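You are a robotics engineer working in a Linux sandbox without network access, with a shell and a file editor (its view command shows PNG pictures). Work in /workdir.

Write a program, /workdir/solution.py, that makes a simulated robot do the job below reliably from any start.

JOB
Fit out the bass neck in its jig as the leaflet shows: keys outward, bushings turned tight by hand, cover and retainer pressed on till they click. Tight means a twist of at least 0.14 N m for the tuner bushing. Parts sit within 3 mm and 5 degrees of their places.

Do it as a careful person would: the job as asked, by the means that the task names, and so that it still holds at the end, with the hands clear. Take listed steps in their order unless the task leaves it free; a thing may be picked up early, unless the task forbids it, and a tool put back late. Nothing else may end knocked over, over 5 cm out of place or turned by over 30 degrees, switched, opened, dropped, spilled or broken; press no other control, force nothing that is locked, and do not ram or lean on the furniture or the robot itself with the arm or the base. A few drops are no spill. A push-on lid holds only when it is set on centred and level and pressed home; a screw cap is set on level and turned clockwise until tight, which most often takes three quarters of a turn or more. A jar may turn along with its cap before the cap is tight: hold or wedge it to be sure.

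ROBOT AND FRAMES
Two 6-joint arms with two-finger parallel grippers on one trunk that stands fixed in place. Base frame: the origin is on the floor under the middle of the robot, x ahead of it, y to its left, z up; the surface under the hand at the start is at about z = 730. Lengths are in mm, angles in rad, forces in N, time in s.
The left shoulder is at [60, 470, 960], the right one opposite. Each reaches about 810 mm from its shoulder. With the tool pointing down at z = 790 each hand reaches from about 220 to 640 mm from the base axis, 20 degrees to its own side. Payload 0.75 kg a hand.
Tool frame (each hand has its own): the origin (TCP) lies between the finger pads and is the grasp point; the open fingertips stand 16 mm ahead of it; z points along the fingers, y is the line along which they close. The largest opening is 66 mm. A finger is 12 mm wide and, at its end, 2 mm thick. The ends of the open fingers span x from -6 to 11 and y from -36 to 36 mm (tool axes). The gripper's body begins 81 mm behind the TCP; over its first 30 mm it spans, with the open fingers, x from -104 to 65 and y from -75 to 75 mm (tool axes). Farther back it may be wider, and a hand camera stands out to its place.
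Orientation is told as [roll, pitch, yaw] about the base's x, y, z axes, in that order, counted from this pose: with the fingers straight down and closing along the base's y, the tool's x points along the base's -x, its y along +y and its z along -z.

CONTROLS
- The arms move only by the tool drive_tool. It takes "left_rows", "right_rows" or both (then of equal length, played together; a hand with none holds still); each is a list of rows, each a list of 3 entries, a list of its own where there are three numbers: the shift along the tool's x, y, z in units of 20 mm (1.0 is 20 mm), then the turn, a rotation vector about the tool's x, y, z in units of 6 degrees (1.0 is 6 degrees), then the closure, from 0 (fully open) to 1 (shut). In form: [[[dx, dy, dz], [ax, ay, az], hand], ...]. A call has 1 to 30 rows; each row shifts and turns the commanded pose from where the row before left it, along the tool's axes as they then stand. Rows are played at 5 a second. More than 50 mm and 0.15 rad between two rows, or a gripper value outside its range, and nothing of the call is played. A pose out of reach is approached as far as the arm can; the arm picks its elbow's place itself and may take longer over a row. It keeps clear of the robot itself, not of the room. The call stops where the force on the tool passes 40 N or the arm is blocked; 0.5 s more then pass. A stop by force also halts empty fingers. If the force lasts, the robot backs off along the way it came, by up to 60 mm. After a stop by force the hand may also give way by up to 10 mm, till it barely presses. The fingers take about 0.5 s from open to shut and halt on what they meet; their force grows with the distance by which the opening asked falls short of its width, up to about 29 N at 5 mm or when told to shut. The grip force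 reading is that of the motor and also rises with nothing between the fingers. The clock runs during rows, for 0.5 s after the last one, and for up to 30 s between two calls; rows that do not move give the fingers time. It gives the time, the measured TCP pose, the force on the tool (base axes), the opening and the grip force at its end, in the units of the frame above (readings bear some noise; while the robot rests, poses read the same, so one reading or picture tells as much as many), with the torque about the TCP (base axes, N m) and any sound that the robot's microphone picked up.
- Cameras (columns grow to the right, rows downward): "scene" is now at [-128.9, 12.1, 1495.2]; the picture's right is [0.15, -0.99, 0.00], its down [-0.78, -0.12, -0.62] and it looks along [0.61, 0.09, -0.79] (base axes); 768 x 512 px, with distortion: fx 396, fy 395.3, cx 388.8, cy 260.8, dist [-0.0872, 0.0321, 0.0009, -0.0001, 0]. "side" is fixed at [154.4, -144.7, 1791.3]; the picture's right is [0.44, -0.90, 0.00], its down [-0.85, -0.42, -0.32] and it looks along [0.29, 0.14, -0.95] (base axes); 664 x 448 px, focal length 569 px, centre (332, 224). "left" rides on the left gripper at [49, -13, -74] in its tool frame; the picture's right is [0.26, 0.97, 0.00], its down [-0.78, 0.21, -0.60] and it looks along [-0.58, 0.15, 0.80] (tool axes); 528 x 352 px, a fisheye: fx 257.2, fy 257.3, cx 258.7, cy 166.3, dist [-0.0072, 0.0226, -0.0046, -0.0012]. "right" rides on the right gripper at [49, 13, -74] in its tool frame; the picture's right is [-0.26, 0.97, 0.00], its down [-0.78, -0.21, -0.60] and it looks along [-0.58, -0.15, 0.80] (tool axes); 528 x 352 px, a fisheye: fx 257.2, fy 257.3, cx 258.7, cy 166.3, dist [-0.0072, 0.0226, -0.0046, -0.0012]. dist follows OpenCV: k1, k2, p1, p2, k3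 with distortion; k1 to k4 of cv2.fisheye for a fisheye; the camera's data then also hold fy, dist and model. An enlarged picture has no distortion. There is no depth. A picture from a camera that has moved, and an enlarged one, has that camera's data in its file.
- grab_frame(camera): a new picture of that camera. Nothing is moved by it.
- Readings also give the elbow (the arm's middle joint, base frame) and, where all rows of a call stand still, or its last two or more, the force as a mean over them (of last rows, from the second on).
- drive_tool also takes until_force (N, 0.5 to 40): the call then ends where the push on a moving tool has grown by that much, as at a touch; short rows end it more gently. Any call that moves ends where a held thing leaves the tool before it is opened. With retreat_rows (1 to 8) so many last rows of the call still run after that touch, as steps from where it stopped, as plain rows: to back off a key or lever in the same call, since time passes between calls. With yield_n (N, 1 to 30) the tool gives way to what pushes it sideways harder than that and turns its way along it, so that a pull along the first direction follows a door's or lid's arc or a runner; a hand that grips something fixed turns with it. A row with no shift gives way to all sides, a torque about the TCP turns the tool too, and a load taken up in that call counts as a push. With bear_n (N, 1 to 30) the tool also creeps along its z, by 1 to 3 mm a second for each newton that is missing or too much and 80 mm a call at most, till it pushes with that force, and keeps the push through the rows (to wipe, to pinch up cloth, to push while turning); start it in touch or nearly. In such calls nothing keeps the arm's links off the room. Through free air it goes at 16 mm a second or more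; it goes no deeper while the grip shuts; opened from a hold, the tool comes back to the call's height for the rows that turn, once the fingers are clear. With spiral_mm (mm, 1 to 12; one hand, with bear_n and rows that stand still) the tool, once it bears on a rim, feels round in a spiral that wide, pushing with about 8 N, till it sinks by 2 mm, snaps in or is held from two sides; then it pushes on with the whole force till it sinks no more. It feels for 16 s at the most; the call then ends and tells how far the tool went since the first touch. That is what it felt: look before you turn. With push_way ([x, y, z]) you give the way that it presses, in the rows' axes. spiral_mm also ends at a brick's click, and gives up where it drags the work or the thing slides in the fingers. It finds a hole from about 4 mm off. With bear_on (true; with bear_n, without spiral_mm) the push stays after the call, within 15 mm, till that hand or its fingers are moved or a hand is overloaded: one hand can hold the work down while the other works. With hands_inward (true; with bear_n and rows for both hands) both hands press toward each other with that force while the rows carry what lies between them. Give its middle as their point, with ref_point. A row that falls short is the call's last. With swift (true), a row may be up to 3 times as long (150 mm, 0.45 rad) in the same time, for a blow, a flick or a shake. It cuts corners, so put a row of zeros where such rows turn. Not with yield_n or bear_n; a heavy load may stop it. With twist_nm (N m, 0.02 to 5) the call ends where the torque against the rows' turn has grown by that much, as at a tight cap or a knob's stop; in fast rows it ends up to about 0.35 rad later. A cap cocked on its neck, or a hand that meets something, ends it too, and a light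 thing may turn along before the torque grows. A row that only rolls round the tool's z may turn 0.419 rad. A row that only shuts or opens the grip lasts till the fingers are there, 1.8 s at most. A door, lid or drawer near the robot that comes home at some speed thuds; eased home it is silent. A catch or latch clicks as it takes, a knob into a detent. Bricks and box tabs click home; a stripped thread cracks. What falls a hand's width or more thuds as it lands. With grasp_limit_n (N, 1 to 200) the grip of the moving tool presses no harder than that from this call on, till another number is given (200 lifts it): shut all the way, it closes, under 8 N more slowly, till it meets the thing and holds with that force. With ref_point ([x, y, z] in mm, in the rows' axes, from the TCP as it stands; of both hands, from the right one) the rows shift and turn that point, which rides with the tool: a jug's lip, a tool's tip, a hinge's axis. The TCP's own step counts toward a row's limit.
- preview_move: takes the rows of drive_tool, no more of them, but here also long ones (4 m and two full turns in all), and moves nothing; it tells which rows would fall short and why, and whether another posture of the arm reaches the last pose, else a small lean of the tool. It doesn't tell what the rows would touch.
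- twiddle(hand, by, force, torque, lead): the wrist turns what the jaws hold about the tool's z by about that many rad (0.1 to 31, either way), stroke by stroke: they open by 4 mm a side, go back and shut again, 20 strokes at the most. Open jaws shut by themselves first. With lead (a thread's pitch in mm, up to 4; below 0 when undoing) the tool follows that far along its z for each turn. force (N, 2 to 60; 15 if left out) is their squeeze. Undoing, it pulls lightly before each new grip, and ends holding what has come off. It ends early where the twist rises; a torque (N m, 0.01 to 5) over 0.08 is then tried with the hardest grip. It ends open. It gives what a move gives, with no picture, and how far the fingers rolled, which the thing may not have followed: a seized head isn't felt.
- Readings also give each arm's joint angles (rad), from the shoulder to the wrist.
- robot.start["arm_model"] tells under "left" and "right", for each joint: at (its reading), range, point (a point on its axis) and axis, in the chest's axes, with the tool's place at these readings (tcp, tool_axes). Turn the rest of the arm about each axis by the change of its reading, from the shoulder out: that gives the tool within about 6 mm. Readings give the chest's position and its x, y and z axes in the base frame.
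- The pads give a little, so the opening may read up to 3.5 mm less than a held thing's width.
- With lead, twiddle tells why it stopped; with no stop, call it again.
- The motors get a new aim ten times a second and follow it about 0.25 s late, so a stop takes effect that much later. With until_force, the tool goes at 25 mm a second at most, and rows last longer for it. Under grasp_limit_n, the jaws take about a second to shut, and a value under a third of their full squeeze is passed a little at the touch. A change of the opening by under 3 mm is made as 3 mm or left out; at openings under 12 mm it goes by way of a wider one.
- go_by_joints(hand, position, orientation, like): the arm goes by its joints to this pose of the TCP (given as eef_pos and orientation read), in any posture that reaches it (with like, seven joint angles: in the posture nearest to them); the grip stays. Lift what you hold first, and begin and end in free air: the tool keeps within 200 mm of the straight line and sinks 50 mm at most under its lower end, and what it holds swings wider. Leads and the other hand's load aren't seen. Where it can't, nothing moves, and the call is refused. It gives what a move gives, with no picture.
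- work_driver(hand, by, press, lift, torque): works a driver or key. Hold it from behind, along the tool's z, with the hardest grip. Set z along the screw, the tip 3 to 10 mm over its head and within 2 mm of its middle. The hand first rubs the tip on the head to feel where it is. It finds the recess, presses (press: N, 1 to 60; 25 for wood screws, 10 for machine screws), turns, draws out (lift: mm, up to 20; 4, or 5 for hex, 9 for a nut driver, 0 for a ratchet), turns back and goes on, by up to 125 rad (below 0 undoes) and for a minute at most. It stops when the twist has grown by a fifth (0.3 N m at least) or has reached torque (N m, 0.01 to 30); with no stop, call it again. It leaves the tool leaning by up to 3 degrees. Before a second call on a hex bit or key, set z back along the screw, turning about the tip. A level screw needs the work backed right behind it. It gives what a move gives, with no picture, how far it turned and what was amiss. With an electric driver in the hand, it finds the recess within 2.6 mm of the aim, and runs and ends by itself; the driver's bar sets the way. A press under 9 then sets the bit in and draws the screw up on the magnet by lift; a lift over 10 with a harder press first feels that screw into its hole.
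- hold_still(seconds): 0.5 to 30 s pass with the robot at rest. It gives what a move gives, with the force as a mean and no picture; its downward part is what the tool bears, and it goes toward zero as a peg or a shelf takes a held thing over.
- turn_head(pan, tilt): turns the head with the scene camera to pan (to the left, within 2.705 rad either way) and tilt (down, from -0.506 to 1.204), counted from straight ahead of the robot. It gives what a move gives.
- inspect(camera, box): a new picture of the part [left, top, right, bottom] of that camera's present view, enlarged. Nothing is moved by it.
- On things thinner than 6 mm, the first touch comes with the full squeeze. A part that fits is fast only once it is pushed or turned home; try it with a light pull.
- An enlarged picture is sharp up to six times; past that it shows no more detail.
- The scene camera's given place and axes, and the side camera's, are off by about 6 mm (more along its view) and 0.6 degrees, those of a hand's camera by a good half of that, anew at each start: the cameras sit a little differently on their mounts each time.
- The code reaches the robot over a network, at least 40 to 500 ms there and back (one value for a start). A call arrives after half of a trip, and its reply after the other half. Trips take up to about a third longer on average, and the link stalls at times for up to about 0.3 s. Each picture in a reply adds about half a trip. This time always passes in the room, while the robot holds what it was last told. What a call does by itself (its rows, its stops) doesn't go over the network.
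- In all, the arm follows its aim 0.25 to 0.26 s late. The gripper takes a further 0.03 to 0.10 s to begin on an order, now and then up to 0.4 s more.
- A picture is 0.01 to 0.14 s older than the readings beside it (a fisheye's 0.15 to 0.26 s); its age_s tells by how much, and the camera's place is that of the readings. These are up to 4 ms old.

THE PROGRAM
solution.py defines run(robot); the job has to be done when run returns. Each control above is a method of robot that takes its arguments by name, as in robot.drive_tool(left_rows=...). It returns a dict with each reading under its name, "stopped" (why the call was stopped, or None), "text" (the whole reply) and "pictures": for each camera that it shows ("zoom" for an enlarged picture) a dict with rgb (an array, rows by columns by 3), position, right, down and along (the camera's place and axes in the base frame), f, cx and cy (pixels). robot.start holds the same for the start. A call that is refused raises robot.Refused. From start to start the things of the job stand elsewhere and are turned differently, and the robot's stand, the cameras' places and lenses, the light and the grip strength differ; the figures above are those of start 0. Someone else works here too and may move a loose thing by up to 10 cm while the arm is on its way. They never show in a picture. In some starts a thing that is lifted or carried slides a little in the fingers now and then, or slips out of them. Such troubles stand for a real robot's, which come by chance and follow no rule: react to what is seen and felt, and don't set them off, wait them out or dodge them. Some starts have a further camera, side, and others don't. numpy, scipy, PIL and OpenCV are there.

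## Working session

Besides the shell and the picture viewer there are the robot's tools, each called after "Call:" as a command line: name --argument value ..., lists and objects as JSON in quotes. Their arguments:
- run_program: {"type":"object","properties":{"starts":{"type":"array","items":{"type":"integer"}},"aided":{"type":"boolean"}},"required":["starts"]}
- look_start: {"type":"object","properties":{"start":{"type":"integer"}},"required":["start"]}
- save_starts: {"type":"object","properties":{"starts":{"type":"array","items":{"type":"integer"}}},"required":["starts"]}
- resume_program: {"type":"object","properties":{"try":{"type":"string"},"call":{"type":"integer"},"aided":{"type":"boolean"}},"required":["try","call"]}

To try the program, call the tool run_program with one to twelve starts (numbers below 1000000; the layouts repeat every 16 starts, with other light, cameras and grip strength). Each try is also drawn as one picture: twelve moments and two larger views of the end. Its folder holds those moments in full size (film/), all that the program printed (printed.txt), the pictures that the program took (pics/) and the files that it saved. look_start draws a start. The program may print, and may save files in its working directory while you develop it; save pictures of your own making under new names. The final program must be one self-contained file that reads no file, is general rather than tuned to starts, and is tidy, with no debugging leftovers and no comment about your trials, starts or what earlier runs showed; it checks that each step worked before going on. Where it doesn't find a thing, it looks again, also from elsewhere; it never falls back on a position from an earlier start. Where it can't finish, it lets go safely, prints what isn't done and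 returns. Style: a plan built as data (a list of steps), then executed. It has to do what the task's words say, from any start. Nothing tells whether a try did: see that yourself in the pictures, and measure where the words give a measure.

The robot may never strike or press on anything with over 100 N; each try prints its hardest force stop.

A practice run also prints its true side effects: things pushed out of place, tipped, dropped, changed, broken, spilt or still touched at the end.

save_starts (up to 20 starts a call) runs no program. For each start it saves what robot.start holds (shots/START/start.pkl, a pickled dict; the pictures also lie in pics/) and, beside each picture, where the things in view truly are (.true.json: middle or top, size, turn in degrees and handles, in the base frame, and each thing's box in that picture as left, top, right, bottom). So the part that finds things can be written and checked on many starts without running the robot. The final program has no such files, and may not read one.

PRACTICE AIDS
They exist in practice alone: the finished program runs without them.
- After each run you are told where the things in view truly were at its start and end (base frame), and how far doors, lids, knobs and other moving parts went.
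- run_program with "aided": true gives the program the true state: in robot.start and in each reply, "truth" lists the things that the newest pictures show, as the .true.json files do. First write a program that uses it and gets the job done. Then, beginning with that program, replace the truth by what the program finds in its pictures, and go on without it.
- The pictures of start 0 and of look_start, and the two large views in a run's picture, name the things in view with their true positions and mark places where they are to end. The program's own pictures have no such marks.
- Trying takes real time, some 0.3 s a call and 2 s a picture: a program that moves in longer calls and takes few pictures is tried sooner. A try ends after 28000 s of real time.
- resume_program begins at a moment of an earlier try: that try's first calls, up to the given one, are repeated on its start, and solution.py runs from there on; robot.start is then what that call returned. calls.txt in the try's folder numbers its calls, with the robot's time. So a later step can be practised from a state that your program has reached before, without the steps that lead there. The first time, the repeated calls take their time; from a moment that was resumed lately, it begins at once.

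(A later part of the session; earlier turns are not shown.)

```bash
cd /workdir && cat src/a_geom.py src/b_shape.py src/c_view.py
```

```text
import contextlib
import functools
import itertools
import re

import cv2
import numpy as np
from scipy.spatial.transform import Rotation

# ------------------------------------------------------------------ geometry

DEG = np.pi / 180
X, Y, Z = np.eye(3)


def rot(vector):
    return cv2.Rodrigues(np.array(vector, float))[0]


def rotvec(R):
    return Rotation.from_matrix(R).as_rotvec()


def rx(a):
    c, s = np.cos(a), np.sin(a)
    return np.array([[1, 0, 0], [0, c, -s], [0, s, c]])


def ry(a):
    c, s = np.cos(a), np.sin(a)
    return np.array([[c, 0, s], [0, 1, 0], [-s, 0, c]])


def rz(a):
    c, s = np.cos(a), np.sin(a)
    return np.array([[c, -s, 0], [s, c, 0], [0, 0, 1]])


def pose(R=None, p=(0, 0, 0)):
    T = np.eye(4)
    if R is not None:
        T[:3, :3] = R
    T[:3, 3] = p
    return T


def at(x, y, z, yaw=0.0):
    return pose(rz(yaw), (x, y, z))


def inv(T):
    return pose(T[:3, :3].T, -T[:3, :3].T @ T[:3, 3])


def apply(T, points):
    return np.asarray(points, float) @ T[:3, :3].T + T[:3, 3]


def nudged(T, twist):
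    """T shifted by twist[:3] and turned about its own origin by twist[3:], in outer axes."""
    return pose(rot(twist[3:]) @ T[:3, :3], T[:3, 3] + twist[:3])


def shifted(T, shift):
    return pose(T[:3, :3], T[:3, 3] + shift)


def gap(A, B):
    """The twist for which nudged(A, twist) is B."""
    return np.r_[B[:3, 3] - A[:3, 3], rotvec(B[:3, :3] @ A[:3, :3].T)]


def unit(v):
    return v / (np.linalg.norm(v, axis=-1, keepdims=True) + 1e-12)


def length(v):
    return float(np.linalg.norm(v))


def wrap(a, period=2 * np.pi):
    return (a + period / 2) % period - period / 2


def yaw_of(T):
    return np.arctan2(T[1, 0] - T[0, 1], T[0, 0] + T[1, 1])


def angle_between(a, b):
    return float(np.arccos(np.clip(unit(a) @ unit(b), -1, 1)))


def skew(v):
    return np.array([[0, -v[2], v[1]], [v[2], 0, -v[0]], [-v[1], v[0], 0]])


def spread(xy, z, tilt, yaw):
    """Covariance of a pose from its standard deviations (mm, degrees)."""
    return np.diag(np.array([xy, xy, z, tilt * DEG, tilt * DEG, yaw * DEG]) ** 2)


def carry(source, target):
    """The matrix that tells a twist about the point source as one about the point target."""
    A = np.eye(6)
    A[:3, 3:] = -skew(np.asarray(target) - source)
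    return A


def about(point, T, deviations):
    """The covariance of a pose T whose deviations (mm, degrees) are told about another point."""
    A = carry(point, T[:3, 3])
    return A @ np.diag(np.array(deviations) * (1, 1, 1, DEG, DEG, DEG)) ** 2 @ A.T


def both(R):
    """The matrix that turns both halves of a twist."""
    return np.kron(np.eye(2), R)


def between(A, B, share):
    return nudged(A, share * gap(A, B))
# -------------------------------------------------------------------- shapes


def circle(radius, x=0.0, y=0.0, n=24):
    a = (np.arange(n) + 0.5) * 2 * np.pi / n
    return np.c_[x + radius * np.cos(a), y + radius * np.sin(a)]


def rounded(corners, radius):
    """An anticlockwise convex outline with its corners rounded off."""
    corners, out = np.asarray(corners, float), []
    for before, here, after in zip(np.roll(corners, 1, 0), corners, np.roll(corners, -1, 0)):
        u, v = unit(here - before), unit(after - here)
        turn = np.arctan2(u[0] * v[1] - u[1] * v[0], u @ v)
        centre = here + unit(v - u) * radius / np.cos(turn / 2)
        a = np.arctan2(-u[0], u[1]) + np.linspace(0, turn, 5)
        out.extend(centre + radius * np.c_[np.cos(a), np.sin(a)])
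    return np.array(out)


def rectangle(x0, x1, y0, y1, radius=0.0):
    corners = np.array([[x0, y0], [x1, y0], [x1, y1], [x0, y1]], float)
    return rounded(corners, radius) if radius else corners


def ring(outline, z):
    return np.c_[outline, np.broadcast_to(z, len(outline))]


class Shape:
    """A rigid thing as convex solids, with points along the edges that a camera can see."""

    def __init__(self, step):
        self.step = step
        self.solids = []
        self.rows = []

    def line(self, a, b, face, other_face, smooth=False, weight=1.0, bright=0):
        """An edge between two faces; seen from face, it is brighter on its left (1) or right (-1)."""
        a, b = np.asarray(a, float), np.asarray(b, float)
        size = length(b - a)
        n = max(1, int(round(size / self.step)))
        for k in range(n):
            self.rows.append(np.r_[a + (b - a) * (k + 0.5) / n, (b - a) / size, face, other_face,
                                   smooth, weight * size / n, bright])
        return self

    def mark(self, outline, z, weight=1.0, bright=0, face=Z):
        """The rim of a hole or an inlay in a level face."""
        points = ring(outline, z)
        for a, b in zip(points, np.roll(points, -1, 0)):
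            self.line(a, b, face, face, weight=weight, bright=bright * face[2])
        return self

    def loft(self, lower, upper, weights=(1.0, 1.0, 1.0), bright=0):
        """A solid between two rings; weights tell how well its foot, sides and top rim show."""
        after, above = np.roll(lower, -1, 0), np.roll(upper, -1, 0)
        sides = unit(np.cross(above - lower, upper - after))
        top = unit(np.cross(upper, above).sum(0))
        foot = -unit(np.cross(lower, after).sum(0))
        normals = np.vstack([sides, foot, top])
        corners = np.vstack([lower, upper])
        self.solids.append((normals, (corners @ normals.T).max(0), corners))
        for k, side in enumerate(sides):
            if weights[0]:
                self.line(lower[k], after[k], foot, side, weight=weights[0])
            if weights[1]:
                self.line(lower[k], upper[k], sides[k - 1], side, sides[k - 1] @ side > 0.8, weights[1])
            if weights[2]:
                self.line(upper[k], above[k], top, side, weight=weights[2], bright=bright)
        return self

    def prism(self, outline, z0, z1, weights=(1.0, 1.0, 1.0), bright=0):
        return self.loft(ring(outline, z0), ring(outline, z1), weights, bright)

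    def distance(self, points):
        """About how far each point is outside the shape."""
        return np.min([(points @ normals.T - offsets).max(1) for normals, offsets, _ in self.solids], 0)

    def clearance(self, points, cap):
        """The same, but no more than cap, which is quicker."""
        near = ((self.boxes[:, 0] < points.max(0) + cap) & (self.boxes[:, 1] > points.min(0) - cap)).all(1)
        least = np.full(len(points), float(cap))
        for k in np.flatnonzero(near):
            least = np.minimum(least, (self.solids[k][0] @ points.T - self.solids[k][1][:, None]).max(0))
        return least

    def inside(self, points, margin=0.0):
        return self.distance(points) < margin

    def done(self):
        """Pack the edge points, leaving out seams between solids that join flush."""
        rows = np.array(self.rows).reshape(-1, 15)
        P, A, B = rows[:, 0:3], rows[:, 6:9], rows[:, 9:12]
        seam = self.inside(P, -0.1)
        for one, two in ((A, B), (B, A)):
            beyond = P + 0.3 * unit(two - one * (one * two).sum(1, keepdims=True))
            flush = self.inside(beyond - 0.15 * one) & ~self.inside(beyond + 0.15 * one)
            seam |= flush & ((one * two).sum(1) < 0.8)
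        self.rows = rows[~seam]
        self.corners = np.vstack([solid[2] for solid in self.solids] + [P])
        self.boxes = np.array([(c.min(0), c.max(0)) for _, _, c in self.solids])
        self.middle = (self.corners.min(0) + self.corners.max(0)) / 2
        self.radius = np.linalg.norm(self.corners - self.middle, axis=1).max()
        self.balls = [(c.mean(0), np.linalg.norm(c - c.mean(0), axis=1).max()) for _, _, c in self.solids]
        return self

    def hides(self, points, eye, margin=-0.15):
        """Which points lie behind this shape as seen from eye (all in its own frame)."""
        hidden = np.zeros(len(points), bool)
        rays = eye - points
        squares = (rays * rays).sum(1)
        for (normals, offsets, _), (centre, radius) in zip(self.solids, self.balls):
            along = np.clip(((centre - points) * rays).sum(1) / squares, 0, 1)
            miss = points + along[:, None] * rays - centre
            near = np.flatnonzero(~hidden & ((miss * miss).sum(1) < (radius + margin + 1) ** 2))
            if len(near):
                room = offsets + margin - points[near] @ normals.T
                rate = rays[near] @ normals.T + 1e-9
                enter = np.where(rate < 0, room / rate, 0).max(1)
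                leave = np.where(rate > 0, room / rate, 1).min(1)
                hidden[near] = np.maximum(enter, 0) < np.minimum(leave, 1)
        return hidden

    def showing(self, eye):
        """The edge points that face eye and that the shape itself does not hide."""
        rows = self.rows
        rays = eye - rows[:, 0:3]
        one, two = (rays * rows[:, 6:9]).sum(1) > 0, (rays * rows[:, 9:12]).sum(1) > 0
        rows = rows[np.where(rows[:, 12] > 0, one != two, one | two)]
        return rows[~self.hides(rows[:, 0:3], eye)]
# ------------------------------------------------------------------ pictures


class View:
    """A picture with its camera; T is the camera's pose (right, down, along)."""

    def __init__(self, picture):
        u, _, v = np.linalg.svd(np.array([picture["right"], picture["down"], picture["along"]]).T)
        self.T = pose(u @ v, picture["position"])
        self.f = np.array([picture["f"], picture.get("fy", picture["f"])])
        self.c = np.array([picture["cx"], picture["cy"]]) - 0.5
        self.model = picture.get("model")
        self.k = picture.get("dist")
        self.rgb = np.asarray(picture["rgb"])
        self.size = np.array(self.rgb.shape[1::-1])
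        self.image = cv2.GaussianBlur(self.rgb.astype(np.float32), (0, 0), 0.7)
        self.blind = np.zeros(self.rgb.shape[:2], np.uint8)
        self.gate = np.ones(self.rgb.shape[:2], np.float32)

    @property
    def eye(self):
        return self.T[:3, 3]

    def pixels(self, local):
        k = self.k
        if self.model == "fisheye":
            r = np.hypot(local[..., 0], local[..., 1]) + 1e-9
            t = np.minimum(np.arctan2(r, local[..., 2]), 1.5)
            s = t * t
            scale = t * (1 + s * (k[0] + s * (k[1] + s * (k[2] + s * k[3])))) / r
            return local[..., :2] * scale[..., None] * self.f + self.c
        u = local[..., :2] / np.maximum(local[..., 2:], 1e-3)
        if self.model == "radial":
            x, y = u[..., 0], u[..., 1]
            s = x * x + y * y
            scale = 1 + s * (k[0] + s * (k[1] + s * k[4]))
            u = np.stack([x * scale + 2 * k[2] * x * y + k[3] * (s + 2 * x * x),
                          y * scale + k[2] * (s + 2 * y * y) + 2 * k[3] * x * y], -1)
        return u * self.f + self.c

    def project(self, points):
        return self.pixels((np.asarray(points, float) - self.eye) @ self.T[:3, :3])

    def within(self, uv, border=3):
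        """Which pixels lie in the picture and outside its blind parts."""
        ok = ((uv > border) & (uv < self.size - 1 - border)).all(-1)
        whole = np.where(ok[..., None], uv + 0.5, 0).astype(int)
        return ok & (self.blind[whole[..., 1], whole[..., 0]] == 0)

    def sample(self, uv, image=None):
        uv = np.asarray(uv, np.float32)
        flat = uv.reshape(-1, uv.shape[-2] if uv.ndim > 2 else 1, 2)
        image = self.image if image is None else image
        parts = [cv2.remap(image, flat[k:k + 30000], None, cv2.INTER_LINEAR, borderMode=cv2.BORDER_REPLICATE)
                 for k in range(0, len(flat), 30000)]
        return np.concatenate(parts).reshape(uv.shape[:-1] + image.shape[2:])

    def blank(self, corners):
        """Make the picture blind where it shows the convex body with these corners."""
        local = apply(inv(self.T), corners)
        local[:, 2] = np.maximum(local[:, 2], 5)
        outline = cv2.convexHull(np.clip(self.pixels(local), -3000, 3000).astype(np.int32))
        cv2.fillConvexPoly(self.blind, outline, 1)
        cv2.polylines(self.blind, [outline], True, 1, 6)

    def edges(self, uv, normals, bright, reach, keep=4):
        """Offsets and strengths (0 to 1) of the best edges that cross each search line."""
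        steps = np.arange(-reach - 2, reach + 3.0)
        line = uv[:, None] + steps[:, None] * normals[:, None]
        aside = 1.2 * normals[:, None, ::-1] * (1, -1)
        one, two = self.sample(line + aside), self.sample(line - aside)
        colour = (one + two + self.sample(line)) / 3
        across = np.linalg.norm(colour[:, 2:] - colour[:, :-2], axis=2) / 2
        along = np.linalg.norm(one - two, axis=2)[:, 1:-1] / 2.4
        a, b, c = across[:, :-2], across[:, 1:-1], across[:, 2:]
        contrast = b / (2.0 + 0.04 * colour[:, 2:-2].mean(2))
        strength = contrast ** 2 / (1 + contrast ** 2) / (1 + (along[:, 1:-1] / (0.4 * b + 0.3)) ** 4)
        strength *= ((b >= a) & (b > c) & self.within(line[:, 2:-2], 1)) * self.sample(line[:, 2:-2], self.gate)
        strength *= (colour[:, 3:-1] - colour[:, 1:-3]).sum(2) * bright[:, None] >= 0
        offsets = steps[2:-2] + 0.5 * (a - c) / np.minimum(a - 2 * b + c, -1e-6)
        best = np.argsort(-strength, 1)[:, :keep]
        strength = np.take_along_axis(strength, best, 1)
        return np.where(strength > 0, np.take_along_axis(offsets, best, 1), 0), strength


class Trace:
    """The edge points of a shape at a pose that one view shows."""

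    def __init__(self, view, shape, T, others=(), most=500):
        rows = shape.showing(apply(inv(T), view.eye))
        rows = rows[view.within(view.project(apply(T, rows[:, :3])))]
        for other, place in others:
            back = inv(place)
            rows = rows[~other.hides(apply(back @ T, rows[:, :3]), apply(back, view.eye))]
        stride = len(rows) // most + 1
        rows = rows[::stride]
        self.view, self.points, self.bright = view, rows[:, :3], rows[:, 14]
        world = apply(T, self.points)
        self.uv = view.project(world)
        tangents = view.project(world + rows[:, 3:6] @ T[:3, :3].T * 0.1) - self.uv
        self.normals = unit(tangents)[:, ::-1] * (1, -1)
        self.span = np.linalg.norm(tangents, axis=1) * 10 * rows[:, 13] * stride
        slopes = np.stack([((view.project(world + 0.1 * e) - self.uv) * self.normals).sum(1) * 10
                           for e in np.eye(3)], 1)
        self.scale = np.linalg.norm(slopes, axis=1)
        self.jacobian = np.c_[slopes, np.cross(world - T[:3, 3], slopes)]
        self.offsets = self.strength = np.zeros((0, 1))

    def search(self, reach):
        if len(self.uv):
            self.offsets, self.strength = self.view.edges(self.uv, self.normals, self.bright, int(reach))
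        return self

    def moved(self, T):
        return ((self.view.project(apply(T, self.points)) - self.uv) * self.normals).sum(1)

    def pull(self, moved, blur):
        """For each point: how far its edge lies, and how sure that match is."""
        misses = self.offsets - moved[:, None]
        weights = self.strength * np.exp(-0.5 * (misses / blur[:, None]) ** 2)
        total = weights.sum(1)
        return (weights * misses).sum(1) / (total + 1e-9), total / (total + 0.15)

    def support(self):
        """Per point, how well an edge of the picture backs it up (0 to 1)."""
        self.search(3)
        slack = np.hypot(0.9, 0.25 * self.scale)
        return (self.strength * np.exp(-0.5 * (self.offsets / slack[:, None]) ** 2)).max(1)


class Fit:
    """A pose, what the edges alone tell about it, the share of them found and their length."""

    def __init__(self, T, information, score, span):
        self.T, self.information, self.score, self.span = T, information, score, span


def rate(view, shape, T, others=()):
    trace = Trace(view, shape, T, others)
    span = trace.span.sum()
    return (trace.support() @ trace.span / span if span else 0.0), span


def refine(view, shape, T, prior, cov, others=(), blurs=(4.0, 2.0, 1.0), noise=0.12):
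    """Draw a shape from the pose T onto the picture's edges; prior and cov tell what is expected."""
    firmness, information = np.linalg.inv(cov), np.zeros((6, 6))
    for blur in blurs:
        trace = Trace(view, shape, T, others).search(2.5 * blur + 2)
        for _ in range(4 if len(trace.uv) else 0):
            miss, sure = trace.pull(trace.moved(T), np.hypot(blur, 0.2 * trace.scale))
            weight = sure * trace.span / 12 / (0.15 * blur ** 2 + (noise * trace.scale) ** 2)
            information = trace.jacobian.T @ (trace.jacobian * weight[:, None])
            drive = firmness @ gap(T, prior) + trace.jacobian.T @ (weight * miss)
            T = nudged(T, 1.3 * np.linalg.solve(firmness + information, drive))
    return Fit(T, information, *rate(view, shape, T, others))


def match(view, shape, prior, cov, others=(), tries=24):
    """The best fit near the expected pose, from as many first guesses as its doubt calls for."""
    trace = Trace(view, shape, prior, others)
    if trace.span.sum() < 30:
        return Fit(prior, np.zeros((6, 6)), 0.0, 0.0)
    doubt = np.sqrt(np.average(((trace.jacobian @ cov) * trace.jacobian).sum(1), weights=trace.span))
    blurs = [b for b in (12.0, 8.0, 5.0, 3.0) if b < 1.5 * doubt][-4:] + [2.0, 1.0]
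    guesses = np.random.default_rng(0).multivariate_normal(np.zeros(6), cov, int(np.clip(doubt - 2, 0, tries)))
    fits = [refine(view, shape, nudged(prior, guess), prior, 3 * cov, others, blurs)
            for guess in [np.zeros(6), *guesses]]
    firmness = np.linalg.inv(cov)
    return max(fits, key=lambda fit: fit.score * min(1.0, 1.3 * fit.span / trace.span.sum())
               - 0.002 * gap(prior, fit.T) @ firmness @ gap(prior, fit.T))
```

```bash
cd /workdir && cat src/d_kin.py src/e_parts.py src/f_belief.py src/g_arm.py
```

```text
# ---------------------------------------------------------------- kinematics

SIDE = {"left": -1, "right": 1}
DOWN = np.diag([-1.0, 1.0, -1.0])
UPPER_ARM, FOREARM, HAND = np.array([59.55, 0, 300.0]), 300.0, 199.7
JOINT_LOW = np.array([-3.054, -1.815, 0.035, -3.054, -1.833, -3.054])
JOINT_HIGH = np.array([3.054, 1.222, 3.107, 3.054, 2.199, 3.054])


def shoulder(hand):
    return np.array([60.0, -470.0 * SIDE[hand], 960.0])


def chain(hand, q):
    """The tool's pose at these joint angles, with each joint's axis and a point on it."""
    s, base = SIDE[hand], shoulder(hand)
    R0 = rz(s * q[0])
    R1 = R0 @ ry(q[1])
    R2 = R1 @ ry(q[2])
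    R3 = R2 @ rz(s * q[3])
    R5 = R3 @ ry(q[4]) @ rz(s * q[5])
    elbow = base + R1 @ UPPER_ARM
    wrist = elbow + R2[:, 2] * FOREARM
    axes = np.array([s * Z, R0[:, 1], R0[:, 1], s * R2[:, 2], R3[:, 1], s * R5[:, 2]])
    return pose(R5, wrist + R5[:, 2] * HAND), axes, np.array([base, base, elbow, wrist, wrist, wrist])


def joints_for(hand, T):
    """The joint angles for tool poses, elbow up, and how far each wrist is from the shoulder."""
    s, R = SIDE[hand], T[..., :3, :3]
    w = T[..., :3, 3] - R[..., 2] * HAND - shoulder(hand)
    turn, out = np.arctan2(w[..., 1], w[..., 0]), np.hypot(w[..., 0], w[..., 1])
    stretch, upper, crook = np.hypot(out, w[..., 2]), length(UPPER_ARM), np.arctan2(UPPER_ARM[0], UPPER_ARM[2])
    bend = np.arccos(np.clip((stretch ** 2 - upper ** 2 - FOREARM ** 2) / (2 * upper * FOREARM), -1, 1))
    slope = np.arctan2(out, w[..., 2]) + np.arctan2(upper * np.sin(bend), FOREARM + upper * np.cos(bend))
    c, d, e, f = (v[..., None] for v in (np.cos(turn), np.sin(turn), np.cos(slope), np.sin(slope)))
    radial, second = c * R[..., 0, :] + d * R[..., 1, :], c * R[..., 1, :] - d * R[..., 0, :]
    first, third = e * radial - f * R[..., 2, :], f * radial + e * R[..., 2, :]
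    return np.stack([s * turn, slope - bend - crook, bend + crook, s * np.arctan2(second[..., 2], first[..., 2]),
                     np.arccos(np.clip(third[..., 2], -1, 1)), s * np.arctan2(third[..., 1], -third[..., 0])], -1), stretch


def jacobian(hand, q, point):
    _, axes, origins = chain(hand, q)
    return np.vstack([np.cross(axes, point - origins).T, axes.T])


def mount(hand):
    """The hand camera's nominal pose in the tool frame."""
    s = SIDE[hand]
    along = unit(np.array([-0.5767, -0.154 * s, 0.8023]))
    right = unit(np.cross(Z, along) * -1)
    return pose(np.c_[right, np.cross(along, right), along], (49, 13 * s, -74))


def tool_reading(reply, hand):
    roll, pitch, yaw = reply[hand + "_orientation"]
    return pose(rz(yaw) @ ry(pitch) @ rx(roll) @ DOWN, reply[hand + "_eef_pos"])


def tool_at(point, yaw=0.0, tilt=0.0):
    """The fingers point down, tipped by tilt toward the heading yaw."""
    return pose(rz(yaw) @ ry(-tilt) @ DOWN, point)
# --------------------------------------------------------------------- parts
# The kit's frame has its origin on the mat under the middle of the neck as it is delivered,
# y along the neck toward its heel and x toward the jig.

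TABLE_Z = -10.0
MAT = (-64.0, 457.0, -488.0, 348.0)
JIG_X, POCKET_Z, PLATE_Z, NECK_Z = 145.85, 12.0, 16.3, 27.0
HEAD_Z, SLOT_Z, BOARD_Z, NECK_BALANCE = 15.2, 21.7, 27.0, 22.0
FACE_Z = NECK_Z + HEAD_Z
HOLES = [(23.0, -200.3), (23.0, -252.3), (23.0, -304.3), (-23.0, -238.3), (-23.0, -290.3)]
NUT_Y, COVER_Y, RETAINER_XY = -123.0, -162.2, (-13.0, -200.3)
POST_TOP, WASHER_Z, TUBE_Z, HEX_Z, TAB_Z, PIN_Z = 51.5, 2.0, 10.5, 16.8, 9.4, 10.5
WASHER_PEGS = [(72.0, 6.0 + 56 * k) for k in range(5)]
BUSHING_PEGS = [(64.0, -392.2), (108.0, -448.2), (152.0, -392.2), (196.0, -448.2), (240.0, -392.2)]
NUT_TRAY, COVER_FRAME, RETAINER_BLOCK = (-8.0, -392.2), (-16.0, -448.2), (42.0, -448.2)
LEAFLET = np.vstack([ring(rectangle(266, 455, -436, -6), 0), ring(rectangle(418, 455, -436, -6), 268)])
UNSEEN = (0, 0, 0)


def around(centre, half_x, half_y, radius=0.0):
    return rectangle(centre[0] - half_x, centre[0] + half_x, centre[1] - half_y, centre[1] + half_y, radius)


def hexagon(across):
    a = np.arange(6) * np.pi / 3
    return across / np.sqrt(3) * np.c_[np.cos(a), np.sin(a)]


def kit_shape():
    """The mat with its holders, the jig and the leaflet."""
    shape = Shape(2.5)
    shape.prism(rectangle(-120, 700, -1000, 900), TABLE_Z - 40, TABLE_Z, UNSEEN)
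    shape.prism(rectangle(*MAT), TABLE_Z, 0, (0, 0, 0.3))
    shape.prism(rectangle(JIG_X - 37.6, JIG_X + 37.6, -188, 325, 6), 0, POCKET_Z, (0, 0, 0.4))
    shape.prism(rectangle(JIG_X - 45.9, JIG_X + 45.9, -330.2, -178.3, 6), 0, PLATE_Z, (0, 0, 1), 1)
    for x, y in HOLES:
        shape.mark(around((JIG_X + x, y - np.sign(x) * 2.5), 13.35, 15.85), PLATE_Z, bright=-1)
    shape.prism(rectangle(JIG_X - 32, JIG_X + 32, 270.3, 314.9), POCKET_Z, NECK_Z, (0.5, 0.5, 1))
    wall = np.array([[31.2, POCKET_Z], [38.1, POCKET_Z], [38.1, 40.4], [34.5, 40.4], [31.2, 36.4]])
    for s, ends in ((1, (312.2, 273.2)), (-1, (273.2, 312.2))):
        shape.loft(*[np.c_[JIG_X + s * wall[:, 0], np.full(5, y), wall[:, 1]] for y in ends])
    shape.prism(around(NUT_TRAY, 28.4, 8.95, 2), 0, 4.4, (0, 0, 1), 1)
    shape.prism(around(COVER_FRAME, 7, 13.5, 1), 0, 9.3, UNSEEN)
    shape.prism(around(RETAINER_BLOCK, 6.95, 6.95, 2), 0, 9.3, (0, 0, 1), 1)
    for x, y in BUSHING_PEGS:
        shape.prism(circle(4.1, x, y, 12), 0, 7.9, (0, 0.5, 1), 1)
    for x, y in WASHER_PEGS:
        shape.prism(circle(7.2, x, y, 12), 0, 8, UNSEEN).prism(circle(5.05, x, y, 12), 8, 11.2, (0, 0, 1), 1)
    return shape.loft(*np.split(LEAFLET, 2), UNSEEN).done()


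def neck_half_width(y):
    return 22.4 + 8.0 * (y + 119.9) / 449.2


def neck_shape():
    shape = Shape(2.5)
    tip = rounded([[-41.7, -310.5], [41.7, -331], [41.7, -179], [-41.7, -205.3]], 6)[:10]
    outline = np.vstack([tip, [[41.7, -179], [22.6, -145.3], [-22.6, -145.3], [-41.7, -205.3]]])
    shape.prism(outline, 0, HEAD_Z, (0, 0, 1))
    for x, y in HOLES:
        shape.mark(circle(7.33, x, y), HEAD_Z, bright=-1)
    shape.mark(circle(2.3, *RETAINER_XY, 12), HEAD_Z, bright=-1).mark(around((0, COVER_Y), 3.8, 9.35), HEAD_Z, bright=-1)
    shape.loft(ring(rectangle(-22.6, 22.6, -145.3, -126.1), HEAD_Z), ring(rectangle(-22.5, 22.5, -129, -126.1), 25), UNSEEN)
    shape.prism(rectangle(-22.5, 22.5, -145.3, -119.9), 0, HEAD_Z, UNSEEN)
    shape.prism(rectangle(-22.5, 22.5, -126.1, -119.9), HEAD_Z, SLOT_Z, UNSEEN)
    shape.prism(np.array([[-22.3, -119.9], [22.3, -119.9], [30.3, 329.3], [-30.3, 329.3]]), 0, BOARD_Z, (0, 0, 0.4))
    for y in -120.1 + 635.4 * (1 - 2 ** (-np.arange(1, 22) / 12)):
        w = neck_half_width(y) - 1.5
        for s in (1, -1):
            shape.line((-w, y + 1.05 * s, BOARD_Z + 0.7), (w, y + 1.05 * s, BOARD_Z + 0.7), Z, Z, weight=0.4, bright=-s)
    return shape.done()


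def tuner_shape():
    """Its origin is under the post; the key points along x."""
    def shaft(radius, x0, x1):
        return [np.c_[np.full(12, x), circle(radius, -11.4, 9, 12)] for x in (x0, x1)]

    key = np.array([[31.8, -6.6], [47, -15.1], [55.5, -12.1], [55.5, 12.1], [47, 15.1], [31.8, 6.6]]) - (0, 11.4)
    shape = Shape(1.5)
    shape.prism(circle(12.9, n=32), 0, 15, (0.3, 0.3, 1)).prism(rectangle(-12.8, 12.8, -17.9, -5.2, 2.5), 0, 15, (0.3, 0.3, 1))
    shape.prism(circle(6.8), 15, 18.7, (0.3, 0, 0.5)).prism(circle(4.6), 18.7, 40, (0, 1, 0))
    shape.prism(circle(3.6), 40, 47, UNSEEN).prism(circle(4.7), 47, 50.5, (0, 1, 0.5))
    shape.loft(ring(circle(4.7), 50.5), ring(circle(3.6), POST_TOP), (0, 0, 1))
    shape.loft(*shaft(4.2, 12, 16.7), (0, 0.5, 0.3)).loft(*shaft(2.5, 16.7, 33), (0, 0.5, 0))
    return shape.prism(rounded(key, 3), 6.5, 11.4, (0.2, 0, 1)).done()


def washer_shape():
    shape = Shape(1.0).prism(circle(10.75, n=32), 0, 1.5, (0.3, 0, 0.5))
    shape.loft(ring(circle(10.75, n=32), 1.5), ring(circle(10.25, n=32), WASHER_Z), (0, 0, 1))
    return shape.mark(circle(6.3), WASHER_Z).done()


def bushing_shape():
    shape = Shape(1.0).prism(circle(5.9), 0, TUBE_Z, (0.5, 0.5, 0)).prism(hexagon(18.9), TUBE_Z, HEX_Z, (0.5, 0.3, 1))
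    shape.prism(circle(9.3), HEX_Z, 17.4, (0, 0, 1))
    return shape.mark(circle(5.0), 17.4).mark(circle(5.0), 0, face=-Z).done()


def nut_shape():
    shape = Shape(1.0).prism(around((0, 0), 22.65, 2.5), 0, 9, (0.5, 0.5, 1))
    for x, side in itertools.product(np.arange(-2, 3) * 9.2, (1, -1)):
        shape.line((x + 0.7 * side, -2.5, 9), (x + 0.7 * side, 2.5, 9), Z, Z)
    return shape.done()


def cover_shape():
    """Its wide end points along y."""
    def outline(grown):
        return rounded([[-5.45 - grown, -15 - grown], [5.45 + grown, -15 - grown],
                        [10.3 + grown, 15 + grown], [-10.3 - grown, 15 + grown]], 1.8 + grown)

    shape = Shape(1.0).prism(around((0, 0), 3.5, 9), 0, TAB_Z, (0.5, 0.5, 0))
    shape.prism(outline(0.7), TAB_Z, 11.7, (1, 0, 0.3))
    return shape.loft(ring(outline(0.7), 11.7), ring(outline(0), 12.4), (0, 0, 0.7)).done()


def retainer_shape():
    shape = Shape(1.0).prism(circle(2.0, n=12), 0, PIN_Z, (0.5, 1, 0)).prism(circle(8.0), PIN_Z, 17.7, (1, 1, 0.5))
    return shape.loft(ring(circle(8.0), 17.7), ring(circle(7.1), 18.6), (0, 0, 1)).done()


def finger_shape(side):
    """One finger in the tool's frame, with the hand shut."""
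    def section(x0, x1, y0, y1, z):
        return ring(rectangle(x0, x1, *sorted((side * y0, side * y1))), z)

    shape = Shape(1.5).loft(section(-21.7, 19.3, 5.5, 27, -40), section(-1.5, 8.9, 0, 0.7, 16), (0, 1, 1))
    return shape.loft(section(-29, 27, 7, 30, -81), section(-29, 27, 5.5, 27, -40), UNSEEN).done()


def palm_shape():
    """The gripper's body and its camera in the tool's frame, with some room round them."""
    shape = Shape(12).prism(rectangle(-108, 69, -79, 79), -200, -77)
    return shape.prism(rectangle(30, 72, -36, 36), -77, -63).done()


SHAPES = {"kit": kit_shape(), "neck": neck_shape(), "tuner": tuner_shape(), "washer": washer_shape(),
          "bushing": bushing_shape(), "nut": nut_shape(), "cover": cover_shape(), "retainer": retainer_shape(),
          "finger": finger_shape(1), "thumb": finger_shape(-1), "palm": palm_shape()}
# -------------------------------------------------------------------- belief


class Belief:
    """Poses and errors, six numbers each, that are estimated together by a Kalman filter."""

    def __init__(self):
        self.values, self.slots, self.cov = {}, {}, np.zeros((0, 0))

    def __getitem__(self, key):
        return self.values[key]

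    def set(self, key, value, cov):
        if key not in self.slots:
            self.slots[key] = slice(len(self.cov), len(self.cov) + 6)
            self.cov = np.pad(self.cov, (0, 6))
        self.values[key] = np.array(value, float)
        self.fade(key, 0.0, cov)

    def forget(self, key):
        gone = np.r_[self.slots.pop(key)]
        del self.values[key]
        self.cov = np.delete(np.delete(self.cov, gone, 0), gone, 1)
        self.slots = {key: slice(6 * k, 6 * k + 6) for k, key in enumerate(self.slots)}

    def fade(self, key, kept, cov):
        """Keep only a share of what is known about an entry, and add new doubt."""
        slot = self.slots[key]
        self.cov[slot] *= kept
        self.cov[:, slot] *= kept
        self.cov[slot, slot] += cov

    def matrix(self, slopes):
        H = np.zeros((6, len(self.cov)))
        for key, slope in slopes.items():
            H[:, self.slots[key]] = slope
        return H

    def doubt(self, slopes):
        """The covariance of a twist that depends on the entries by these slopes."""
        H = self.matrix(slopes)
        return H @ self.cov @ H.T

    def learn(self, slopes, information, drive):
        H = self.matrix(slopes)
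        gain = self.cov @ H.T @ np.linalg.inv(np.eye(6) + information @ H @ self.cov @ H.T)
        change = gain @ drive
        self.cov = self.cov - gain @ information @ H @ self.cov
        self.cov = (self.cov + self.cov.T) / 2
        for key, slot in self.slots.items():
            value = self.values[key]
            self.values[key] = nudged(value, change[slot]) if value.ndim == 2 else value + change[slot]
# ---------------------------------------------------------------------- arms

STIFFNESS = np.array([205.0, 205.0, 205.0, 150.0, 150.0, 150.0]) * 1000
OPENING, REACH = 66.0, 597.0
LOCAL_DOUBT = spread(0.25, 0.25, 0.08, 0.08)


class Trouble(Exception):
    """A step did not go as planned."""


def droop(hand, q):
    """How far the aim has to lead each joint to hold it, and how much more to move it."""
    T, axes, origins = chain(hand, q)
    weight = np.zeros(6)
    for mass, centre, n in ((0.8, origins[1:3].mean(0), 2), (0.9, origins[2:4].mean(0), 3),
                            (0.9, apply(T, (-8, 0, -115)), 6)):
        weight[:n] += (np.cross(centre - origins[:n], (0, 0, -9.81e-3 * mass)) * axes[:n]).sum(1)
    sag = np.array([0, -3, 0, 0, 0, 0]) - np.array([0, 2.65, 1.5, 6, 6, 0]) * weight
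    friction = np.array([2.2, 10 + 1.2 * abs(weight[1]), 4.5, 2.5, 2.5, 2.5])
    return sag / 1000, friction / 1000


class Arm:
    """One arm. Poses are true ones in the kit's frame; aim is the robot's commanded pose."""

    def __init__(self, robot, hand, belief):
        self.robot, self.hand, self.belief = robot, hand, belief
        self.aim = tool_reading(robot.start, hand)
        self.q = joints_for(hand, self.aim)[0]
        self.trim = np.zeros(6)
        self.load = np.zeros(6)
        self.closure = self.phase = 0.0
        self.held, self.clicks = None, 0
        self.parked = self.synced = self.oriented = False
        belief.set((hand, "joints"), np.zeros(6), np.diag([0.018, 0.008, 0.008, 0.055, 0.05, 0.05]) ** 2)
        belief.set((hand, "mount"), mount(hand), spread(3.5, 3.5, 0.45, 0.45))
        belief.set((hand, "local"), np.zeros(6), LOCAL_DOUBT)
        self.stand(np.eye(4))
        self.read(robot.start)

    def read(self, reply):
        before, self.reply = self.q, reply
        self.q = joints_for(self.hand, tool_reading(reply, self.hand))[0]
        self.width = reply[self.hand + "_gripper_width"]
        self.force = np.array(reply.get(self.hand + "_mean force", reply[self.hand + "_ft_force"]))
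        self.moment = np.array(reply[self.hand + "_moment"])
        self.clicks += bool(re.search("heard.*(snap|click)", reply.get("text", "")))
        kept = np.exp(-length(self.q - before) / 0.8)
        self.trim *= kept
        self.belief.values[self.hand, "local"] *= kept
        self.belief.fade((self.hand, "local"), kept, (1 - kept ** 2) * LOCAL_DOUBT)

    def stand(self, base):
        """Take a rough pose of the robot's base, to be refined by the hand's camera."""
        A = carry(apply(base, shoulder(self.hand)), base[:3, 3])
        self.belief.set((self.hand, "base"), base, A @ spread(9, 8, 0.15, 0.7) @ A.T)

    @property
    def base(self):
        return self.belief[self.hand, "base"]

    def heading(self, point):
        out = point - apply(self.base, shoulder(self.hand))
        return np.arctan2(out[1], out[0])

    def place_of(self, q):
        T = self.base @ chain(self.hand, q + self.belief[self.hand, "joints"])[0]
        return nudged(T, self.belief[self.hand, "local"])

    @property
    def tool(self):
        return self.place_of(self.q)

    def joints(self, T):
        """The joint readings at which the tool is truly at T."""
        q, stretch = joints_for(self.hand, inv(self.base) @ nudged(T, -self.belief[self.hand, "local"]))
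        if stretch > REACH + 8:
            raise Trouble("a place is out of reach")
        return q - self.belief[self.hand, "joints"]

    def strain(self, T):
        """How awkward these tool poses are for the arm: 0 for easy, inf for out of reach."""
        q, stretch = joints_for(self.hand, inv(self.base) @ T)
        q = q - self.belief[self.hand, "joints"]
        slack = np.minimum(np.minimum(q - JOINT_LOW, JOINT_HIGH - q).min(-1), q[..., 4] - 0.15)
        cost = (np.maximum(0, stretch - 560) / 40) ** 2 + (np.maximum(0, 0.5 - slack) / 0.4) ** 2 + 0.05 * q[..., 3] ** 2
        return np.where((stretch < REACH - 2) & (slack > 0.15), cost + 0.01 * q[..., 5] ** 2, np.inf)

    def slopes(self, point):
        """How the tool's twist about a point depends on the entries of the belief."""
        base, hand = self.base, self.hand
        by_joints = jacobian(hand, self.q + self.belief[hand, "joints"], apply(inv(base), point))
        return {(hand, "base"): carry(base[:3, 3], point), (hand, "joints"): both(base[:3, :3]) @ by_joints,
                (hand, "local"): carry(self.tool[:3, 3], point)}

    def lead(self, q, way, wrench=0.0):
        """The aim that takes the joints to q from the given sides, exerting a wrench at the tool."""
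        sag, friction = droop(self.hand, q)
        J = both(self.base[:3, :3]) @ jacobian(self.hand, q, chain(self.hand, q)[0][:3, 3])
        return chain(self.hand, q + sag + way * friction + self.trim + J.T @ (self.load + wrench) / STIFFNESS)[0]

    def rows_to(self, aims):
        rows = []
        for aim in aims:
            step = inv(self.aim) @ aim
            shift, turn = step[:3, 3], rotvec(step[:3, :3])
            n = int(max(length(shift) / 49, length(turn) / 0.148)) + 1
            rows += [[(rot(-turn * k / n) @ shift / n / 20).tolist(), (turn / n / (6 * DEG)).tolist(), self.closure]
                     for k in range(n)]
            self.aim = aim
        return rows

    def play(self, aims, **options):
        """Play the rows through these aims; True if a stop that was asked for ended them."""
        rows = self.rows_to(aims)
        for k in range(0, len(rows), 30):
            self.read(self.robot.drive_tool(**{self.hand + "_rows": rows[k:k + 30]}, **options))
            why = self.reply["stopped"] or next((key for key in self.reply if "out of reach" in key), None)
            if why:
                self.aim, self.synced = tool_reading(self.reply, self.hand), False
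                if "asked" not in why:
                    raise Trouble(why)
                way = [between(a, b, share) for a, b in zip(aims, aims[1:]) for share in np.arange(8) / 8]
                self.aim = min(way, key=lambda aim: length(gap(aim, self.aim)[3:]))
                return True
        return False

    def follow(self, path, wrench=0.0, width=None, **options):
        """Go through these joint angles, one a row, and ease the joints; first set the fingers to a width."""
        ways = np.clip(np.diff([self.q, *path], axis=0) / 0.001, -1, 1)
        aims = [self.lead(q, way, wrench) for q, way in zip(path, ways)]
        if width is not None:
            self.closure = float(np.clip(1 - width / OPENING, 0, 1))
            aims.insert(0, self.aim)
        return self.play(aims + [aims[-1], self.lead(path[-1], 0.0, wrench)], **options)

    def line(self, T, step, start=None):
        """The joint angles along a straight move, with so many millimetres to a row."""
        start = self.tool if start is None else start
        twist = gap(start, T)
        n = int(max(length(twist[:3]) / step, length(twist[3:]) / min(0.12, step / 150))) + 1
        return [self.joints(nudged(start, k / n * twist)) for k in range(1, n + 1)]

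    def raised(self, T, height):
        """The joint angles for T lifted by a height, drawn in where the arm is too short for that."""
        T = shifted(T, height * Z)
        out = apply(T, -HAND * Z) - apply(self.base, shoulder(self.hand))
        return self.joints(shifted(T, -unit(out) * max(0.0, length(out) - REACH) * (height > 0)))

    def paced(self, corners, step):
        """Joint angles, one a row, along a way through these, with a gentle start and end."""
        dense = np.vstack([np.linspace(a, b, 8, endpoint=False) for a, b in zip(corners, corners[1:])] + [corners[-1]])
        poses = [chain(self.hand, q)[0] for q in dense]
        rows = np.cumsum([0] + [max(length(twist[:3]) / step, length(twist[3:]) / min(0.135, step / 200)) + 1e-6
                                for twist in map(gap, poses, poses[1:])])
        counts = np.arange(1, int(rows[-1]) + 4)
        marks = np.cumsum(np.minimum(2.6, np.minimum(counts, counts[::-1])))
        return np.array([np.interp(marks / marks[-1] * rows[-1], rows, angles) for angles in dense.T]).T

    def move(self, T, step=15.0, **options):
        """Go straight to T, aiming a little past it in height because the joints stop short."""
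        past = np.clip((T[2, 3] - self.tool[2, 3]) / 8, -1.0, 1.0)
        self.follow(self.line(shifted(T, past * Z), step), **options)

    def settle(self, T, tolerance=0.7, tries=5, point=(0, 0, 0)):
        """Get a point of the tool to its place at T, by short runs from above that unstick the joints."""
        q = self.joints(T)
        inward = unit((apply(self.base, shoulder(self.hand)) - T[:3, 3]) * (1, 1, 0))
        back = self.joints(shifted(T, 5 * inward + 4 * np.cross(Z, inward) + 8 * Z))
        for n in range(tries + 1):
            miss = apply(T, point) - apply(self.tool, point)
            if n == tries or (length(miss * (1, 1, 0.5)) < tolerance and length(gap(self.tool, T)[3:]) < 0.02):
                return length(miss[:2])
            self.follow([back + (q - back) * share for share in (0, 0.35, 0.7, 1)])
            self.trim += np.clip(q - self.q, -0.01, 0.01) / (n + 1.7)

    def stir(self, T, radius, wrench):
        """Spiral out from T and back in the level plane while exerting a wrench."""
        self.phase += 2.4
        shares = (0.4, 0.6, 0.8, 1, 1, 1, 0.8, 0.6, 0.4, 0.2, 0)
        self.follow([self.joints(shifted(T, radius * share * rz(self.phase + 1.3 * k) @ X))
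                     for k, share in enumerate(shares)], wrench)

    def wiggle(self, T, radius, wrench):
        """Go to and fro across T in the level plane, on ever new lines, while exerting a wrench."""
        self.phase += 0.7
        tips = [radius * rz(self.phase + 2.75 * k) @ X for k in range(7)] + [np.zeros(3)]
        self.follow([self.joints(shifted(T, tip)) for tip in np.repeat(tips, 2, 0)], wrench)

    def grip(self, width, force=200):
        """Open or close the fingers where the arm stands."""
        self.closure = float(np.clip(1 - width / OPENING, 0, 1))
        self.play([self.aim] * (3 if width else 5), grasp_limit_n=force)

    def jump(self, T):
        """Go by the joints to T, which also makes the commanded pose known exactly."""
        aim = self.lead(self.joints(T), 0.0)
        angles = Rotation.from_matrix(aim[:3, :3] @ DOWN).as_euler("xyz")
        self.read(self.robot.go_by_joints(hand=self.hand, position=aim[:3, 3].tolist(), orientation=angles.tolist()))
        self.aim, self.synced = aim, True
```

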